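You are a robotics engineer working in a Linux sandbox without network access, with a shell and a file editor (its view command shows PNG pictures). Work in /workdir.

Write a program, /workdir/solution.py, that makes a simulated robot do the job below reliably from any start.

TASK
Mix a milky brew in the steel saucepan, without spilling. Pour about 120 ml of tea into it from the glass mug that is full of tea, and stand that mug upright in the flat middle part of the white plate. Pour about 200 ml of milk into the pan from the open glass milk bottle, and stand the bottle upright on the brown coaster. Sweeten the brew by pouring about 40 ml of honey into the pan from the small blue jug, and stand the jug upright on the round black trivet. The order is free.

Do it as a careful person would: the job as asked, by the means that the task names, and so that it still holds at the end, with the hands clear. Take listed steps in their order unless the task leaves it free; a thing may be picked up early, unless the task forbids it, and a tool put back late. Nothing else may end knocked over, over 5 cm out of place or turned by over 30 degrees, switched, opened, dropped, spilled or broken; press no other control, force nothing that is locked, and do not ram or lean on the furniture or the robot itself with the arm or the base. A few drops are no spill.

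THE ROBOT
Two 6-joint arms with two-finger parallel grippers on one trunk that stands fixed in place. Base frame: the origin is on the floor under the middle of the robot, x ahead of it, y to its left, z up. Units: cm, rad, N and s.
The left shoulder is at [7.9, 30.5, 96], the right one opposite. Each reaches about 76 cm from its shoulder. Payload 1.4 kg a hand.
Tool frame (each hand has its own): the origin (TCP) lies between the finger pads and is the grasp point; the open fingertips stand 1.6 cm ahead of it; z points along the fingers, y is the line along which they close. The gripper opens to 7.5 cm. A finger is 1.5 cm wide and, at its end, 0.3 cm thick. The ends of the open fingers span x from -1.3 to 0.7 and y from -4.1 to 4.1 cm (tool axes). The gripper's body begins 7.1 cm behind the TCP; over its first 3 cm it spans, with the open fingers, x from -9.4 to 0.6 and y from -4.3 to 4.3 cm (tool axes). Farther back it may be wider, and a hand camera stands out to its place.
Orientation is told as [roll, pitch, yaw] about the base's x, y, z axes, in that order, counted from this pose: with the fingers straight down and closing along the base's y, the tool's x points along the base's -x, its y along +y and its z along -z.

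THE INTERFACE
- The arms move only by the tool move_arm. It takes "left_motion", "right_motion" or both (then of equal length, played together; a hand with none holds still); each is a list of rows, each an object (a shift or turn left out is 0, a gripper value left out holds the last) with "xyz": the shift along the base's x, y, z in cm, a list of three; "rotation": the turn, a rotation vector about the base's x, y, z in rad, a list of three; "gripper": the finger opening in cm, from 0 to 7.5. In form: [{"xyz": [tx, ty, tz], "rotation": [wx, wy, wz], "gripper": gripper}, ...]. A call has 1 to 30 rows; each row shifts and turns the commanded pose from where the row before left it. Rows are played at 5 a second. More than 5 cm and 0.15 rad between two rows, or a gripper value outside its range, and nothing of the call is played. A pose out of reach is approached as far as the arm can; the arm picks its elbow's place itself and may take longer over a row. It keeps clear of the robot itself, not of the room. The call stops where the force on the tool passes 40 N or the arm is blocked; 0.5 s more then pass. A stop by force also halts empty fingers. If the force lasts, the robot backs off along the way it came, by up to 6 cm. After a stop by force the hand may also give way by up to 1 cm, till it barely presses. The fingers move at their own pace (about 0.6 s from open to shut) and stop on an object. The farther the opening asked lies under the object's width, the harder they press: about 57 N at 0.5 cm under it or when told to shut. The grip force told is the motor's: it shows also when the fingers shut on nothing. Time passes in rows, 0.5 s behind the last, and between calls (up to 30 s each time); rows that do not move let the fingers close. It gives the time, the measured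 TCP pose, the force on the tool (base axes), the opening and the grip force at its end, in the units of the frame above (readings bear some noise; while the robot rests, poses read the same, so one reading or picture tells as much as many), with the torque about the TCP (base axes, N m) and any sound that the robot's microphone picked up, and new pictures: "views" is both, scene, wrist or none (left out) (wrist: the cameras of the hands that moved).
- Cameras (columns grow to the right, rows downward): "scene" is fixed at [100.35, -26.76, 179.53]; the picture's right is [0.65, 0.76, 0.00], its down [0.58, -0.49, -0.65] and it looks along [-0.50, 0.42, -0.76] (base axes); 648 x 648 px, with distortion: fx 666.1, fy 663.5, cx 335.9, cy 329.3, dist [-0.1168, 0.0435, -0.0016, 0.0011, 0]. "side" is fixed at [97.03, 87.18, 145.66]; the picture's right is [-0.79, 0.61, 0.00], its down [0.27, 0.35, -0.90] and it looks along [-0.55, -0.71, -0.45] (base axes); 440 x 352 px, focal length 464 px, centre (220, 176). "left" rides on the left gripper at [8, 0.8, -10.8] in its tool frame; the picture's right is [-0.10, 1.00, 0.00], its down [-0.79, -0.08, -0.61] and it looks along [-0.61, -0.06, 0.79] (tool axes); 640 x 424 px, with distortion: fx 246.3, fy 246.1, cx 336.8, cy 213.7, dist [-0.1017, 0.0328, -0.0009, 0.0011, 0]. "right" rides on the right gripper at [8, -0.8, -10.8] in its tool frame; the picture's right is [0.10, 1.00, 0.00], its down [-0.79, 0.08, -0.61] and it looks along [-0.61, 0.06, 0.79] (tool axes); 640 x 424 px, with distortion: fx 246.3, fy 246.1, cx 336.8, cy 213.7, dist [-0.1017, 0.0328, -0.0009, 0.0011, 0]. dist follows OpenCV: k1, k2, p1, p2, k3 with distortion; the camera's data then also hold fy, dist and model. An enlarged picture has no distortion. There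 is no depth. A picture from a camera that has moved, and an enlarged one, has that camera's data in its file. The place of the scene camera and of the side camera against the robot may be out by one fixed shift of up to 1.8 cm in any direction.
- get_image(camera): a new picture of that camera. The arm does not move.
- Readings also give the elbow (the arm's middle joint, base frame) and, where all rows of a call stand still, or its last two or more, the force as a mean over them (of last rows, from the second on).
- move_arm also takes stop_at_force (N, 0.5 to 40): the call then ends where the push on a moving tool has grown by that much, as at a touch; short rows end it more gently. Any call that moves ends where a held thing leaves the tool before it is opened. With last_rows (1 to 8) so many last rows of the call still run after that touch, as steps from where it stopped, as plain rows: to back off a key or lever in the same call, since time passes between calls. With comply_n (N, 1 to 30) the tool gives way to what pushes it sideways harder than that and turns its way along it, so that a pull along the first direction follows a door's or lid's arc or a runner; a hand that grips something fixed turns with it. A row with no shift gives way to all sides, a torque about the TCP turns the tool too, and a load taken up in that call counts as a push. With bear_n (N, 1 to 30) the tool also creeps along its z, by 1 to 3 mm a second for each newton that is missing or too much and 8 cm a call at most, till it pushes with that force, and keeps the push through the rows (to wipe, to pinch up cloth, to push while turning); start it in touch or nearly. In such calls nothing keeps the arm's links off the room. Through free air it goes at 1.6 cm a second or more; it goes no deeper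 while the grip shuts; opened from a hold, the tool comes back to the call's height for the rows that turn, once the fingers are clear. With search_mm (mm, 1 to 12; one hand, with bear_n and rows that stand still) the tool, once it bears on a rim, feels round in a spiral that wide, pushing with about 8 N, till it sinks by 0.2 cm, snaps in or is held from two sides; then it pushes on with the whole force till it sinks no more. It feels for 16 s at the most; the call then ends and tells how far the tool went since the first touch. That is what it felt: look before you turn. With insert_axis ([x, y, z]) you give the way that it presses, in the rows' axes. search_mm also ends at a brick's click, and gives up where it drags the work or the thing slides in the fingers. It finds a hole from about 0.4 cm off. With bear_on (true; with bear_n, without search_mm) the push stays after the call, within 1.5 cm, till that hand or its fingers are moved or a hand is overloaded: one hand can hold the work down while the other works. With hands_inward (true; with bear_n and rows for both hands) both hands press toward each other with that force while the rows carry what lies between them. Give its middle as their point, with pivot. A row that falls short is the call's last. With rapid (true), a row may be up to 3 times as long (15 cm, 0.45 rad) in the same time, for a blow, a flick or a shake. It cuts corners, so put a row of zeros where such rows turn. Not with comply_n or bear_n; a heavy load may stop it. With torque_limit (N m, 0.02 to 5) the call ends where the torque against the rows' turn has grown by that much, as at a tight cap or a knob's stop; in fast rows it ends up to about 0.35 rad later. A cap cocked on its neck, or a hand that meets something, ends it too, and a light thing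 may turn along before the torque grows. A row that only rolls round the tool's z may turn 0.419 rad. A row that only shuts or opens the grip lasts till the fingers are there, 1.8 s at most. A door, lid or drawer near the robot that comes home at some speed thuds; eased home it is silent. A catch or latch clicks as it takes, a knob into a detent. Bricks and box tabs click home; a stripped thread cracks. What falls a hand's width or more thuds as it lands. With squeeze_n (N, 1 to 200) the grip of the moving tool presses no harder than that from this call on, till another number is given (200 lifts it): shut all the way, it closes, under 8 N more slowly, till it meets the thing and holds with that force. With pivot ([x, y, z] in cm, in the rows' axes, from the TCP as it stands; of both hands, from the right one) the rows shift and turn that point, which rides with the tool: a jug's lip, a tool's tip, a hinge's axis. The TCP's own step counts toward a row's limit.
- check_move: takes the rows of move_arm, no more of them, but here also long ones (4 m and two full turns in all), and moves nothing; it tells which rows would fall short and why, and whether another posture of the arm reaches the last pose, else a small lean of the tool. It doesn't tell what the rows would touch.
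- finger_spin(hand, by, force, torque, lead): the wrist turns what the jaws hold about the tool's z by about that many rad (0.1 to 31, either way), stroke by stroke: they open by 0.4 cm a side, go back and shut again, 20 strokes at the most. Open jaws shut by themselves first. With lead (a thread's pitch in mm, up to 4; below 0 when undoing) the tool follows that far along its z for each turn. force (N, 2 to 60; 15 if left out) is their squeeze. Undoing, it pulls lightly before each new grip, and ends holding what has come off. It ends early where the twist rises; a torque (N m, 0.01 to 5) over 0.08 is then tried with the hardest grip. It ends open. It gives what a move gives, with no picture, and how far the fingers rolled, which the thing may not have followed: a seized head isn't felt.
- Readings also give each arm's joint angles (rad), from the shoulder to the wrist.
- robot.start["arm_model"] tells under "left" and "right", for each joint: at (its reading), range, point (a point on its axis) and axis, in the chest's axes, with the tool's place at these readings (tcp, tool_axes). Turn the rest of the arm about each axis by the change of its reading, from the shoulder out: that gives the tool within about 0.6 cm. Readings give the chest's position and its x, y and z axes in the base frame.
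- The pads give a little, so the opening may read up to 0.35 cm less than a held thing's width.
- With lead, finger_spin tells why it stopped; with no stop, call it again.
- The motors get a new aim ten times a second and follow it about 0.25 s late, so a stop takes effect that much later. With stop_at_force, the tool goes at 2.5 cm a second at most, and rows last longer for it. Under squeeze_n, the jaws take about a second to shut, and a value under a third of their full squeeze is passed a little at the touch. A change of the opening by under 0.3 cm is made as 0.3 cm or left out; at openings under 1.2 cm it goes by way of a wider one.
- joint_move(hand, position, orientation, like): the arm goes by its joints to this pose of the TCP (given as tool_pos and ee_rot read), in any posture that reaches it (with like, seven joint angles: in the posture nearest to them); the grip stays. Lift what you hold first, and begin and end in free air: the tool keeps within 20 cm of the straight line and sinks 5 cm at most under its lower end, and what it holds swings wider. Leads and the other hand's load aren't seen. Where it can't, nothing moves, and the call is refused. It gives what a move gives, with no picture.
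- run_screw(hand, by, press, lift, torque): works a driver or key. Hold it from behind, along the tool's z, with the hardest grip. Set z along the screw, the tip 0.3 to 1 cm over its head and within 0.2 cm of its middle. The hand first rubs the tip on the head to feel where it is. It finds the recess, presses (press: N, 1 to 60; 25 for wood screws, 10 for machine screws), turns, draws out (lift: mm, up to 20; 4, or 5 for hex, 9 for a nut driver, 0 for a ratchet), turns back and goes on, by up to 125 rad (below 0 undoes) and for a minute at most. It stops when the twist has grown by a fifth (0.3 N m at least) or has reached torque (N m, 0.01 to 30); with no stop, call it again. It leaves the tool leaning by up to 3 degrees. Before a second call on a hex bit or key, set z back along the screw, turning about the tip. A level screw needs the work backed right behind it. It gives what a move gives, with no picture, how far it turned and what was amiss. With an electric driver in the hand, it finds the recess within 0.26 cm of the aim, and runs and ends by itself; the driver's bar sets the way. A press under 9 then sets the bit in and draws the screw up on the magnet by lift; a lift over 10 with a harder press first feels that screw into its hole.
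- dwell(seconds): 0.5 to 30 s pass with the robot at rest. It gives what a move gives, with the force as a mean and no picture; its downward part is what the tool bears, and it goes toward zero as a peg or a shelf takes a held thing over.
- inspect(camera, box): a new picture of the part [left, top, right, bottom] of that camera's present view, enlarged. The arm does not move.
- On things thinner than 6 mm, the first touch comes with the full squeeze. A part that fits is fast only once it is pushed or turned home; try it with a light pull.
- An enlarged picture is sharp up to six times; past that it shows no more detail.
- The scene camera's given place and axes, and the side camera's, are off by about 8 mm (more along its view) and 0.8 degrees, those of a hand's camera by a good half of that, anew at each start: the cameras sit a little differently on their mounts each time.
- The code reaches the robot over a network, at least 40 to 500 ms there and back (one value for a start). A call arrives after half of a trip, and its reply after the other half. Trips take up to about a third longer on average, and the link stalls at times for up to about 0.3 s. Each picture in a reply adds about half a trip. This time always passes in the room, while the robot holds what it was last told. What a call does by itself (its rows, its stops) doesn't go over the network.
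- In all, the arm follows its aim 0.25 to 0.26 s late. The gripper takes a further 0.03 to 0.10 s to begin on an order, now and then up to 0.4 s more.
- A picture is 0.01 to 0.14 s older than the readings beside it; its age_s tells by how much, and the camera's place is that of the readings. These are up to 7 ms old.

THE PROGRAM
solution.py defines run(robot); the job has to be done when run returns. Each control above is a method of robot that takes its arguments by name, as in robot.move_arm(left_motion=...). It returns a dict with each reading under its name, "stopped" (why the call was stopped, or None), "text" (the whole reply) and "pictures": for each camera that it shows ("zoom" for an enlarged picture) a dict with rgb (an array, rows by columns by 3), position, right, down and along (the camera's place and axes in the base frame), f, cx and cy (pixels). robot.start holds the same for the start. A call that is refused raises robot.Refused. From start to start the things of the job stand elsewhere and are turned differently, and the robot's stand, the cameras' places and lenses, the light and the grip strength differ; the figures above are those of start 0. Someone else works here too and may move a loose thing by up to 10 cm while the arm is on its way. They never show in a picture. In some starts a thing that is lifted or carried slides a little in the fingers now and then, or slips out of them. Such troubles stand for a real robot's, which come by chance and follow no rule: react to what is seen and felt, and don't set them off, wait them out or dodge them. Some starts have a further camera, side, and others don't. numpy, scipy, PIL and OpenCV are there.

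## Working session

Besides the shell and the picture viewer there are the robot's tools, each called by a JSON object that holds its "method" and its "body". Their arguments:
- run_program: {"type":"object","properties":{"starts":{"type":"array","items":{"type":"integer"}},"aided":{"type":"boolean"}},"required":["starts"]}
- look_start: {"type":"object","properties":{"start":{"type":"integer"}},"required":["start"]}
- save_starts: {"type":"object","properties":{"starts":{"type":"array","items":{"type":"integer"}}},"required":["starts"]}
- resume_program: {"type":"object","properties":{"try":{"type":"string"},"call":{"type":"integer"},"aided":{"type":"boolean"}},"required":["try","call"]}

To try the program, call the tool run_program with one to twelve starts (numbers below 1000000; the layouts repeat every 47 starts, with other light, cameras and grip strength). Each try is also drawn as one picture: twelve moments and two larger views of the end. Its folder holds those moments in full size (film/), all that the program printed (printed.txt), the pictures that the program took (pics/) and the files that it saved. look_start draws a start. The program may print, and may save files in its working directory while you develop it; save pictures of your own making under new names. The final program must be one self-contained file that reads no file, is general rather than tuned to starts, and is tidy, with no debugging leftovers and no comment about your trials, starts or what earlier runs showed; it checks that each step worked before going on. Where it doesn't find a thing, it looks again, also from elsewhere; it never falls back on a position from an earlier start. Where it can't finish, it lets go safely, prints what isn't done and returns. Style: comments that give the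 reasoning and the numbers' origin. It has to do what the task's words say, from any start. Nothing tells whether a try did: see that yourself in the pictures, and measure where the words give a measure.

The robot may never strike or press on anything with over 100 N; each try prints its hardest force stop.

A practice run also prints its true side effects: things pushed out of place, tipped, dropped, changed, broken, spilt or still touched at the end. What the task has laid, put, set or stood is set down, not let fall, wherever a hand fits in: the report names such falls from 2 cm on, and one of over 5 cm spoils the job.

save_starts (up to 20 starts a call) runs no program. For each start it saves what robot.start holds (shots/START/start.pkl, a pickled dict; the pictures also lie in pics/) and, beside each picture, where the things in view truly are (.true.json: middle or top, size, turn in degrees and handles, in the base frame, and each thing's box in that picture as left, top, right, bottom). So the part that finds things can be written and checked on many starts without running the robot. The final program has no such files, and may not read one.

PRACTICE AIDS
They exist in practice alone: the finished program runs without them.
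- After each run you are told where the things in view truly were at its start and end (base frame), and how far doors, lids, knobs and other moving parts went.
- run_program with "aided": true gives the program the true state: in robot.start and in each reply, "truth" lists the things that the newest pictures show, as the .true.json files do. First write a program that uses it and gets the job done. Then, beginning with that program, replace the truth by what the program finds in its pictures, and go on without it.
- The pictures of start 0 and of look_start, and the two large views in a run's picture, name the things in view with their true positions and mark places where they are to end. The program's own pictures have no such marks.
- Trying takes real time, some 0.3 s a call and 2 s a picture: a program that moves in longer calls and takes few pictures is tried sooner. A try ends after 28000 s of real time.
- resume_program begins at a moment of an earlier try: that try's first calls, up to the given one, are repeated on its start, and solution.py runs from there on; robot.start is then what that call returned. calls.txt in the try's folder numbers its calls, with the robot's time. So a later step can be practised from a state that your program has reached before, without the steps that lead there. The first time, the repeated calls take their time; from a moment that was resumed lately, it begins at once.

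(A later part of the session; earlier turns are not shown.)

```bash
cd /workdir/src; cat f_robot.py
```

```text
# ---------------------------------------------------------------- driving the arms

EMPTY = 4.8   # fingers that have shut farther than this have lost their grip on any of the vessels
LEVER = 17.0  # a turn of the hand counts as the way of a point this far from its axis, cm


def gap_between(a, b):
    """The shift and the turn (a rotation vector) that lead from pose `a` to pose `b`."""
    return b.p - a.p, turn_vector(b.R @ np.swapaxes(a.R, -1, -2))


class Arm:
    """One arm. Its joints are soft: a full bottle pulls the hand down by 6 cm. So each joint is
    commanded beyond its aim, by what the load will bend it and by a trim for its friction.
    `reading` and `command` are in the robot's terms; `pose` and `aim` are mended by what the
    hand's camera has shown of the reading's error."""

    def __init__(self, robot, hand):
        self.robot, self.hand = robot, hand
        self.offset, self.skew = np.zeros(3), np.eye(3)  # that error: base frame, tool frame
        self.read(robot.start)
        self.aim = self.command = self.pose
        self.vessel = self.hold = self.lost = None  # `lost`: a vessel that slipped out, and its last pose
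        self.weight, self.centre = 0.0, np.zeros(3)  # the load that the command allows for (N, tool frame)
        self.trim = np.zeros((2, 3))  # a shift and a turn

    def read(self, reply):
        axes = Rotation.from_euler("xyz", reply[f"{self.hand}_ee_rot"]).as_matrix() @ np.diag([-1.0, 1.0, -1.0])
        self.reading = Pose(np.array(reply[f"{self.hand}_tool_pos"], float), axes)
        self.opening = reply[f"{self.hand}_grip_width"]
        self.time = reply["time_s"]  # DEV

    @property
    def pose(self):
        return Pose(self.reading.p + self.offset, self.reading.R @ self.skew)

    def mend(self, twist, shift):
        """Takes note that the hand is truly turned by `twist` and shifted by `shift` from its pose."""
        own = turn(turn_vector(twist) @ self.pose.R)
        self.offset, self.skew = self.offset + shift, self.skew @ own
        self.aim = Pose(self.aim.p + shift, self.aim.R @ own)

    def mover(self):
        return Mover(self.hand, self.vessel, self.hold, self.opening)

    def load(self):
        """The held vessel's pose."""
        return self.pose @ self.hold

    def tilt(self):
        """The held vessel's angle from upright."""
        return float(np.arccos(min(self.load().R[2, 2], 1)))

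    def angles(self, tool):
        return joint_angles(self.hand, Pose(tool.p - self.offset, tool.R @ self.skew.T))

    def commands_for(self, path, weights):
        path = Pose(path.p + self.trim[0], turn(self.trim[1]) @ path.R)
        angles = self.angles(path) - np.asarray(weights)[..., None] * sag(self.hand, path, self.centre)
        place = tool_pose(self.hand, angles).p
        for _ in range(5):  # at the wrist's limit, the hand's place goes before its lean
            angles[..., 3] -= 0.4 * (angles[..., 3] - angles[..., 3].clip(*0.99 * LIMITS[:, 3]))
            angles = joint_angles(self.hand, Pose(place, tool_pose(self.hand, angles).R))
        angles[..., 2] = np.maximum(angles[..., 2], FOREARM_BEND + 0.1)  # the elbow never quite straight
        return tool_pose(self.hand, np.clip(angles, LIMITS[0] + 0.005, LIMITS[1] - 0.005))

    def start_afresh(self):
        """Takes the command to be what holds the hand where it is."""
        self.trim = np.zeros((2, 3))
        self.command = self.commands_for(self.pose, self.weight)

    def play(self, rows):
        try:
            reply = self.robot.move_arm(**{f"{self.hand}_motion": rows})
        except self.robot.Refused as refusal:
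            raise Trouble(f"the {self.hand} arm refused a move: {refusal}") from None
        self.read(reply)
        stopped = reply["stopped"] or ""
        if self.vessel and (self.opening < EMPTY or "left the tool" in stopped):
            self.lost, self.vessel, self.weight = (self.vessel, self.load()), None, 0.0
        if stopped or "out of reach" in reply["text"]:  # either way the robot has cut the command short
            self.start_afresh()
        if stopped or self.lost:
            self.aim = self.pose
            raise Trouble(f"the {self.lost[0]} slipped out of the {self.hand} hand" if self.lost else stopped)

    def step_through(self, commands):
        """Plays one row for each of the commands. The robot rounds rows, so that is done here
        already, and each row makes up for the rounding of the last.
        The robot takes itself for blocked if a call ends some 7 cm from its command. Friction holds a
        quarter of the load, so where the arm gives over 4.4 cm, the command is let down by that share."""
        rows, commands = [], chain(commands)
        last = commands.at(-1)
        eased = tool_pose(self.hand, joint_angles(self.hand, last) + self.weight / 4 * sag(self.hand, last, self.centre))
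        if np.linalg.norm(eased.p - last.p) > 4.4 / 4:
            commands = chain(commands, last, eased)
        for command in zip(*commands):
            shift, twist = gap_between(self.command, Pose(*command))
            shift *= min(1, 4.9 / (np.linalg.norm(shift) + 1e-9))
            twist *= min(1, 0.148 / (np.linalg.norm(twist) + 1e-9))
            shift, twist = shift.round(2), twist.round(4)
            rows.append({"xyz": shift.tolist(), "rotation": twist.tolist()})
            self.command = Pose(self.command.p + shift, turn(twist) @ self.command.R)
        self.play(rows)

    def drive(self, commands, pace):
        """Takes the command along a path at up to `pace` cm a row, easing in and out of each call."""
        path = chain(self.command, commands)
        shifts, turns = gap_between(path.at(slice(-1)), path.at(slice(1, None)))
        steps = np.maximum(np.linalg.norm(shifts, axis=1), LEVER * np.linalg.norm(turns, axis=1)) + 1e-6
        run = np.r_[0, np.cumsum(steps)]
        axes_at = Slerp(run, Rotation.from_matrix(path.R))
        stops = np.linspace(0, run[-1], int(run[-1] / (24 * pace)) + 2)
        for begin, end in zip(stops, stops[1:]):
            count = int((end - begin) / pace) + 4
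            speeds = np.minimum(np.minimum(np.arange(count), np.arange(count)[::-1]) + 0.5, 3)
            at = np.minimum(begin + (end - begin) * np.cumsum(speeds) / speeds.sum(), run[-1])
            self.step_through(Pose(np.stack([np.interp(at, run, column) for column in path.p.T], -1),
                                   axes_at(at).as_matrix()))

    def go(self, path, pace=2.4, keep_trim=False):
        """Moves the hand along a path of poses. The trim only holds for the last direction."""
        path = chain(path)
        self.aim, self.trim = path.at(-1), self.trim * keep_trim
        self.drive(self.commands_for(path, self.weight), pace)

    def settle(self, within=0.2, tries=4):
        """Trims the command until the hand reads its aim. Friction takes up to 3.5 cm and 4.5 degrees."""
        for _ in range(tries):
            missing = np.array(gap_between(self.pose, self.aim))
            if (np.linalg.norm(missing, axis=1) * [1, LEVER / 1.5]).max() < within:
                return
            trim = self.trim + 0.9 * missing
            self.trim = trim / np.maximum(np.linalg.norm(trim, axis=1) / [4.5, 6 * DEG], 1)[:, None]
            self.go(self.aim, 1.0, keep_trim=True)
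        missing = np.linalg.norm(self.aim.p - self.pose.p)
        if missing > 2.0:
            self.go(self.pose, 1.0)
            raise Trouble(f"the {self.hand} hand stays {missing:.1f} cm short of its aim")

    def borne(self):
        """The weight that bends the joints as they read now, give or take 0.7 N of friction."""
        give = sag(self.hand, self.pose, self.centre)
        return float(give @ (self.angles(self.pose) - joint_angles(self.hand, self.command)) / (give @ give))

    def grip(self, opening):
        self.play([{"gripper": float(opening)}, {}, {}, {}])

    def wait(self, seconds):
        self.read(self.robot.dwell(seconds=seconds))


# ---------------------------------------------------------------- looking

SURE = 0.7  # from this verdict of judge on, a thing counts as found; bare worktop gets under 0.4


def thing_screens(name, pose):
    """Balls that hide what the thing hides."""
    balls = SHAPES[name].balls
    return placed(balls + [0, 0, 0, 1.0] * (balls[:, 3:] == 0), pose)


class Eyes:
    """Takes pictures, with the cameras' errors mended and what hides things marked, and keeps
    the map `things`: the pose of each thing that stands on the worktop."""

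    def __init__(self, robot, arms):
        self.robot, self.arms, self.things = robot, arms, {}
        self.settled = set()  # vessels that have been seen on their mats
        self.missed = set()   # things that no longer show where the map has them
        self.first = dict(robot.start["pictures"])
        self.fixed = ["scene"]  # the fixed cameras that agree with the map
        self.mends = {name: upright(np.zeros(3)) for name in self.first}  # a hand's is in its tool frame
        self.whites = {name: worktop_tone(View(picture)) for name, picture in self.first.items() if name not in arms}
        self.first_readings = {hand: arm.reading for hand, arm in arms.items()}

    def _view(self, camera, picture, about, reading=None):
        mend = self.mends[camera]
        if camera in self.arms:
            mend = self.arms[camera].pose @ mend @ (reading or self.arms[camera].reading).inverse()
        view = View(picture, mend)
        view.white = self.whites.get(camera, view.white)
        return self.screened(view, about)

    def screened(self, view, about):
        """The view with all that may hide the thing `about` marked."""
        screens = [arm_screens(hand, arm.pose, arm.opening) for hand, arm in self.arms.items()]
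        solid = dict(self.things, **{arm.vessel: arm.load() for arm in self.arms.values() if arm.vessel})
        screens += [thing_screens(name, pose) for name, pose in solid.items() if name != about and not SHAPES[name].flat]
        screens, view = np.vstack(screens), copy.copy(view)
        # A camera can't be hidden by its own housing and stalk.
        view.screens = screens[np.linalg.norm(screens[:, :3] - view.eye, axis=1) > screens[:, 3] + 2.5]
        return view

    def expected(self, camera, about=None):
        """The camera as it stands now, without taking a picture: to tell what it would see."""
        return self._view(camera, self.first[camera], about, self.first_readings.get(camera))

    def shows(self, camera, name):
        return shown(self.expected(camera, name), SHAPES[name], self.things[name])

    def wide(self, camera, about=None):
        return self._view(camera, self.robot.get_image(camera=camera)["pictures"][camera], about)

    def close(self, camera, name, pose, margin, turned=False):
        """An enlarged picture of the thing at that pose, however it is `turned`, with `margin` cm round it."""
        points = (pose @ upright(np.zeros(3), AZIMUTHS * turned)).carry(SHAPES[name].balls[:, :3]).reshape(-1, 3)
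        points = (points + margin * np.vstack([np.eye(3), -np.eye(3)])[:, None]).reshape(-1, 3)
        reply = self.robot.inspect(camera=camera, box=self.expected(camera).box_round(points))
        return self._view(camera, reply["pictures"]["zoom"], name)

    def height_at(self, name, place):
        """The height at which the thing stands there: a vessel may stand on its mat."""
        job = JOBS.get(name)
        if job and job.mat in self.things and np.hypot(*(place - self.things[job.mat].p)[:2]) < SHAPES[job.mat].width:
            return COUNTER + job.seat
        return COUNTER

    def verify(self, camera, name, guess, across, anew=False):
        """The thing's pose by an enlarged picture, and how sure that is. A mug that is found `anew`
        has to show tea: an empty one of the same make stands about too."""
        view, shape = self.close(camera, name, guess, across + 1, True), SHAPES[name]
        pose, sure = pinpoint(view, shape, guess, across, 0.015, turned=name != "mug")  # whose handle is too faint
        if anew and name == "mug":
            sure += np.clip(tea_tint(view, pose) - 0.7, -0.4, 0.1)
        keep("verify " + camera, view, name, pose, sure=sure)  # DEV
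        return stood(view, shape, pose, self.height_at(name, pose.p)), sure

    def search(self, view, camera, name, around=None):
        """Looks for the thing all over the worktop within reach, or up to 12 cm `around` a pose.
        The likeliest places in the wide picture are checked in enlarged ones. Gives its pose or None."""
        view, best = self.screened(view, name), (None, SURE)
        places = grid([40, 54, 68, 82], np.arange(-63, 78, 14), [COUNTER])
        if around is not None:
            places = grid([-6.5, 6.5], [-6.5, 6.5], [COUNTER]) + around.p * [1, 1, 0]
        tiles = [upright(place, 0.0 if around is None else azimuth_of(around.R[:, 0])) for place in places]
        others = without(self.things, name, *[job.mat for vessel, job in JOBS.items() if vessel == name],
                         *[vessel for vessel, job in JOBS.items() if job.mat == name])
        for guess in candidates(view, SHAPES[name], tiles, grid(span(7, 0.5), span(7, 0.5), [0]), 0.3, 4, others):
            if shown(view, SHAPES[name], guess) > 0.4:
                best = max(best, self.verify(camera, name, guess, 1.5, anew=True), key=lambda pair: pair[1])
            if best[1] > SURE + 0.2:
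                break
        return best[0]

    def missing(self):
        """The things that stand out most come first, as each one found rules its place out."""
        held = [arm.vessel for arm in self.arms.values()]
        return [name for name in ("trivet", "plate", "pan", "jug", "bottle", "coaster", "mug")
                if name in self.missed or (name not in self.things and name not in held)]

    def search_missing(self, camera, anywhere=False):
        """A thing that has been moved is sought near its old place, unless it may be `anywhere`."""
        view = self.wide(camera) if self.missing() else None
        for name in self.missing():
            found = self.search(view, camera, name, None if anywhere else self.things.get(name))
            if found is not None:
                self.things[name] = found
                self.missed.discard(name)

    def resected(self, view, tilt):
        """The turn and shift by which the view's camera is truly off, going by the things on the map."""
        seen = {}
        for name, pose in self.things.items():
            own = self.screened(view, name)
            if shown(own, SHAPES[name], pose) > 0.4:
                found, sure = locate(own, SHAPES[name], pose, 6, tilt)
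                if sure > SURE:
                    seen[name] = found
        print("resect by", list(seen))  # DEV
        keep("resect", view, None, None, seen={n: tuple(p) for n, p in seen.items()}, things={n: tuple(p) for n, p in self.things.items()})  # DEV
        return resect(view, seen, self.things) if len(seen) >= 3 else None

    def calibrate_hand(self, arm):
        """Mends the camera's mount by the fingers and the hand's axes by the things. Gives the
        shift of the map against the arm's reading, or None if too few things are in view."""
        arm.mend(arm.reading.R @ arm.pose.R.T, -arm.offset)
        self.mends[arm.hand] = upright(np.zeros(3))
        picture = self.robot.get_image(camera=arm.hand)["pictures"][arm.hand]
        self.whites[arm.hand] = worktop_tone(self._view(arm.hand, picture, None))
        self.mends[arm.hand] = mount_error(View(picture), arm.pose)
        view = self._view(arm.hand, picture, None)
        error = self.resected(view, 0.05)
        if error is None:
            return None
        twist, shift = error
        print("hand", arm.hand, turn_vector(twist) / DEG, shift, view.eye - arm.pose.p)  # DEV
        arm.mend(twist, shift + (np.eye(3) - twist) @ (view.eye - arm.pose.p))
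        return shift

    def calibrate_side(self):
        if "side" in self.first and "side" not in self.fixed:
            view = self.wide("side")
            error = self.resected(view, 0.015)
            if error is not None:
                twist, shift = error
                self.mends["side"] = Pose(view.eye + shift - twist @ view.eye, twist)
                self.fixed.append("side")

    def shift_map(self, by):
        for name, pose in self.things.items():
            self.things[name] = pose.shifted(by)
        for camera in self.fixed:
            self.mends[camera] = self.mends[camera].shifted(by)
        for arm in self.arms.values():
            arm.mend(np.eye(3), by)

    def face(self, name, cameras):
        """Settles how the thing is turned. Glass may mislead one view, so the views' scores are summed."""
        shape, pose = SHAPES[name], self.things[name]
        turns = all_round(shape)
        scores = np.zeros(len(turns))
        for camera in cameras:
            if self.shows(camera, name) > 0.4:
                view = self.close(camera, name, pose, 2.5, True)
                found, sure = locate(view, shape, pose, 1.5, 0.015)
                if sure > SURE - 0.15:
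                    scores += turn_scores(view, shape, Pose(found.p, pose.R), turns)
        self.things[name] = pose @ upright(np.zeros(3), turns[scores.argmax()])

    def confirm(self, name):
        """Looks at where a vessel that was just put down truly stands."""
        for camera in self.fixed:
            if self.shows(camera, name) > 0.4:
                found, sure = self.verify(camera, name, self.things[name], 2.0)
                print("confirm", name, camera, found.p - self.things[name].p, wrap(azimuth_of(found.R[:, 0]) - azimuth_of(self.things[name].R[:, 0])) / DEG, round(sure, 2))  # DEV
                if sure > SURE - 0.15:
                    self.things[name] = found
                    return

    def refresh(self):
        """Checks the map against the fixed cameras. Gives the things that aren't where they were."""
        views, changed = {}, []
        for name, pose in list(self.things.items()):
            shares = {camera: self.shows(camera, name) for camera in self.fixed}
            camera = next((camera for camera in shares if shares[camera] > 0.5), "scene")
            if shares[camera] < 0.35 or name in self.settled | self.missed:
                continue
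            views[camera] = views.get(camera) or self.wide(camera)
            view = self.screened(views[camera], name)
            found, sure = follow(view, SHAPES[name], pose, grid(span(1, 0.1), span(1, 0.1), [0]),
                                 [0.2, 0.2, 0.01, 0.005, 0.005, 0.03], details=not SHAPES[name].glass)
            if sure > SURE and aside(view, found.p, pose.p) < 0.6:
                continue
            print("doubt", name, camera, round(sure, 2), found.p - pose.p, round(self.shows(camera, name), 2))  # DEV
            found, sure = self.verify(camera, name, pose, 1.5)
            if sure < SURE - 0.1:
                # A thing that is faintly there, or that an arm may hide, stays unless it shows somewhere else.
                found = self.search(view, camera, name, pose)
                view.screens = view.screens + [0, 0, 0, 2.5]
                found = found or (pose if sure > 0.45 or shown(view, SHAPES[name], pose) < 0.6 else None)
            print("  found", found and (found.p - pose.p, round(wrap(azimuth_of(found.R[:, 0]) - azimuth_of(pose.R[:, 0])) / DEG)), round(sure, 2))  # DEV
            if found is None:
                self.missed.add(name)
            elif aside(view, found.p, pose.p) > 1.0 or (name == "pan" and found.R[:, 0] @ pose.R[:, 0] < np.cos(5 * DEG)):
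                self.things[name] = found
            else:
                continue
            changed.append(name)
        return changed
```

```bash
cd /workdir/runs; echo 120; grep -E "^(gauge|top|plumb held|hold bottle)" 036_start120/out.txt | tail -16; for s in 32 38 118 121; do echo == $s; grep -B3 "Trouble" 036_start$s/out.txt | cut -c1-170; done; echo; grep -hE "^gauge bottle|^top bottle" 036_start*/out.txt | cut -c1-100
```

```text
120
hold bottle [ 0.07  0.04 -0.09] [0.4  0.72 0.53] 1.02 6.88
hold bottle [0.49 0.04 0.28] [ 0.78 -0.04  0.71] 1.06 6.88
hold bottle [0.48 0.04 0.27] [ 0.78 -0.2   0.72] 1.07 6.88
hold bottle [1.23 0.06 0.3 ] [0.47 2.77 0.41] 0.99 6.9
plumb held [0.53 0.27 0.  ]
hold bottle [1.34 0.08 0.26] [0.38 4.07 0.92] 0.99 6.9
gauge bottle 337 343 [0.85 0.28]
top bottle 86.2 read 86.2
hold bottle [1.2  0.05 0.33] [0.4  2.92 0.41] 1.0 6.9
gauge bottle 223 266 [0.79 0.17]
top bottle 93.1 read 93.4
hold bottle [ 1.1   0.06 -0.08] [0.17 7.08 0.41] 0.88 6.88
gauge bottle 143 109 [0.67 0.02]
hold bottle [ 1.14  0.06 -0.14] [0.2  7.81 0.33] 0.84 6.88
hold bottle [ 1.18  0.09 -0.2 ] [0.09 8.48 0.72] 0.82 6.88
plumb held [-1.75 -1.07  0.  ]
== 32
   #303 t=463.1 left n=21 [ 41.79  -5.12 107.71] F [ 2.5 -1.  -3.9] w 7.17 55.4 
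doubt pan scene 0.69 [ 0.3  -0.21  0.  ] 0.98
  found (array([ 0.19, -0.16,  0.  ]), 6) 0.81
Trouble: not where it was: pan
== 38
   #375 t=568.3 left n=26 [ 56.54  13.97 111.58] F [ -7.5   4.5 -10.5] w 7.13 59.6 
doubt pan scene 0.65 [0.06 0.05 0.  ] 0.62
  found (array([-0.  ,  0.08,  0.  ]), 11) 0.69
Trouble: not where it was: pan
--
   #408 t=624.5 left n=16 [ 40.75  47.35 101.95] F [ 3.9  0.2 -2.7] w 7.13 60.2 
doubt pan scene 0.61 [ 0.02 -0.35  0.  ] 1.0
  found (array([ 0.02, -0.1 ,  0.  ]), -10) 0.73
Trouble: not where it was: pan
== 118
   #195 t=361.0 right n=16 [ 64.5   -7.08 114.15] F [-12.4  -2.3 -10.3] w 6.08 52.4 
doubt pan side 0.89 [-0.43  0.68 -0.  ] 0.72
  found (array([0.03, 0.29, 0.  ]), -6) 0.93
Trouble: not where it was: pan
--
   #233 t=447.1 left n=4 [45.42 -0.76 97.24] F [ 0.5 -1.   0.6] w 7.46 0.2 
   #234 t=448.8 left n=4 [45.43 -0.75 97.25] F [ 1.6 -4.9  0.3] w 7.46 0.1 
   #235 t=450.4 left n=4 [45.36 -0.75 97.1 ] F [ 1.6 -4.5  1.4] w 7.46 0.1 
Trouble: the left hand stays 2.3 cm short of its aim
== 121
   #346 t=581.8 left n=29 [ 57.06  23.36 109.85] F [-1.6  1.9 -8. ] w 7.0 53.0 
doubt pan scene 0.7 [ 0.02 -0.03  0.  ] 0.64
  found (array([0.02, 0.01, 0.  ]), 20) 0.77
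Trouble: not where it was: pan
--
   #379 t=642.2 left n=16 [ 41.29  55.77 100.94] F [-0.5 -3.  -7.5] w 7.0 52.8 
doubt pan scene 0.65 [-0.09 -0.32  0.  ] 0.98
  found (array([-0.02, -0.05,  0.  ]), -21) 0.8
Trouble: not where it was: pan

gauge bottle 337 336 [0.83 0.12]
top bottle 86.6 read 86.2
gauge bottle 216 215 [0.6  0.22]
top bottle 91.1 read 91.2
gauge bottle 136 129 [0.53 0.08]
gauge bottle 337 343 [0.85 0.28]
top bottle 86.2 read 86.2
gauge bottle 223 266 [0.79 0.17]
top bottle 93.1 read 93.4
gauge bottle 143 109 [0.67 0.02]
gauge bottle 337 348 [0.64 0.14]
top bottle 85.9 read 86.1
gauge bottle 228 203 [0.57 0.02]
top bottle 89.1 read 89.2
gauge bottle 148 149 [0.62 0.07]
gauge bottle 337 338 [0.55 0.3 ]
top bottle 86.5 read 86.1
gauge bottle 218 225 [0.22 0.2 ]
top bottle 91.4 read 90.8
gauge bottle 138 140 [0.76 0.  ]
gauge bottle 337 341 [0.67 0.36]
top bottle 86.4 read 85.3
gauge bottle 221 229 [0.37 0.15]
top bottle 91.4 read 90.5
gauge bottle 141 141 [0.76 0.06]
gauge bottle 337 338 [0.65 0.29]
top bottle 86.5 read 86.2
gauge bottle 218 214 [0.33 0.16]
top bottle 90.8 read 89.5
gauge bottle 138 144 [0.47 0.09]
gauge bottle 337 350 [0.68 0.16]
top bottle 85.9 read 85.7
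gauge bottle 230 None [0.15 0.07]
top bottle 90.3 read 90.3
gauge bottle 150 194 [0.38 0.16]
top bottle 92.8 read 92.3
gauge bottle 150 151 [0.48 0.15]
gauge bottle 337 336 [0.46 0.35]
top bottle 86.6 read 86.5
gauge bottle 216 258 [0.41 0.34]
top bottle 93.5 read 93.4
gauge bottle 136 141 [0.72 0.06]
gauge bottle 337 340 [0.81 0.24]
top bottle 86.4 read 85.8
gauge bottle 220 226 [0.67 0.26]
top bottle 91.3 read 91.1
gauge bottle 140 136 [0.76 0.01]
gauge bottle 337 342 [0.62 0.34]
top bottle 86.3 read 85.9
gauge bottle 222 215 [0.5  0.29]
top bottle 90.4 read 90.4
gauge bottle 142 141 [0.66 0.05]
gauge bottle 337 342 [0.55 0.14]
top bottle 86.3 read 86.6
gauge bottle 222 234 [0.71 0.18]
top bottle 91.4 read 91.9
gauge bottle 142 146 [0.76 0.01]
```

```bash
cd /workdir/dev; export OMP_NUM_THREADS=1 OPENBLAS_NUM_THREADS=1; cat t66.py; python3 t66.py 036_start120,036_start123 all; grep -n "def liquid_volume" -A52 ../src/d_*.py
```

```text
from show import *
S=SHAPES['bottle'];items=[]
for run in sys.argv[1].split(','):
    L,V=logs(run)
    for j,d in enumerate([d for d in V if d['tag']=='gauge' and d['name']=='bottle']):
        if j==0 and len(sys.argv)<3: continue
        v=view(d);pose=Pose(*d['pose']);lv=np.arange(1.5,12,.02);z=np.interp(d['volume'] or d['expected'],S.volume(lv),lv)
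        az=azimuth_of((v.eye-pose.p)@pose.R)+np.array([-60,-57,57,60])*DEG
        im=v.rgb[:,:,::-1].copy();dots(im,v,pose.carry(heading(az)*(S.radius(z)-.22)+z*UP),(0,0,255),1.5)
        im=im[::-1,::-1];c=v.size-v.project(pose.carry(np.array([[0,0,6.5]])))[0]
        x,y=c.astype(int);im=im[max(y-130,0):y+130,max(x-110,0):x+110]
        items.append((f"{run[9:]}/{j} {d['volume'] and round(d['volume'])}",cv2.resize(im,None,fx=2,fy=2,interpolation=cv2.INTER_CUBIC)))
sheet(items,6,320)
../src/d_x.py:62:def liquid_volume(view, shape, pose, expected, doubt):
../src/d_x.py-63-    """What an upright glass vessel holds, by the edge that its level draws on the near wall."""
../src/d_x.py-64-    levels = np.arange(1.5, 11.8, 0.03)
../src/d_x.py-65-    volumes = shape.volume(levels)
../src/d_x.py-66-    likely = np.abs(volumes - expected) < 4 * doubt
../src/d_x.py-67-    azimuths = azimuth_of((view.eye - pose.p) @ pose.R) + span(57 * DEG, 3 * DEG)
../src/d_x.py-68-    outward = heading(azimuths) * (shape.radius(levels) - 0.22)[:, None, None]  # the glass is about that thick
../src/d_x.py-69-    heights = levels[:, None] - outward @ pose.R[2] / pose.R[2, 2]  # the level stays level if the vessel leans
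../src/d_x.py-70-    points = pose.carry(outward + heights[..., None] * UP)
../src/d_x.py-71-    # A label's upper edge would pass for a level, so the wall counts only from 0.8 cm above it.
../src/d_x.py-72-    bare = ~shape.labelled(azimuths, heights - 0.5, 0.3) & view.frames(view.project(points))
../src/d_x.py-73-    step, wide = (view.colour(points - half * pose.R[:, 2]) - view.colour(points + half * pose.R[:, 2]) for half in (0.12, 0.36))
../src/d_x.py-74-    if shape.labels:
../src/d_x.py-75-        # Milk hides all behind it, so in each column its level is the lowest sharp edge. From 6.5 cm up
../src/d_x.py-76-        # the hand shades it; there it is enough that the milk is smooth just below.
../src/d_x.py-77-        size = np.linalg.norm(step, axis=-1)
../src/d_x.py-78-        sharp = size - np.clip(((wide * unit(step)).sum(-1) - size) / 2, 0, size)
../src/d_x.py-79-        edge = np.tanh((sharp / 0.07) ** 2) * bare
../src/d_x.py-80-        below = np.maximum(np.maximum.accumulate(edge * ((levels < 6.5) & likely)[:, None]), 0.7 * edge)
../src/d_x.py-81-        strength = edge - np.vstack([0 * below[:10], below[:-10]])
../src/d_x.py-82-    else:  # tea takes the blue out of whatever is behind it, and leaves the red
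../src/d_x.py-83-        strength = 0.6 * np.tanh(step @ [-1, 1 / 2, 1 / 3] / 0.15) + 0.4 * np.tanh(step[..., 1] / 0.1)
../src/d_x.py-84-    scores = likely * (strength * bare).sum(1) / (bare.sum(1) + 3)
../src/d_x.py-85-    best = (scores - 0.05 * np.minimum(((volumes - expected) / doubt) ** 2, 8)).argmax()
../src/d_x.py-86-    liquid_volume.dev = scores[best], np.where(np.abs(levels - levels[best]) > 0.4, scores, -1).max()  # DEV
../src/d_x.py-87-    return float(volumes[best]) if scores[best] > 0.2 else None
../src/d_x.py-88-
../src/d_x.py-89-
```

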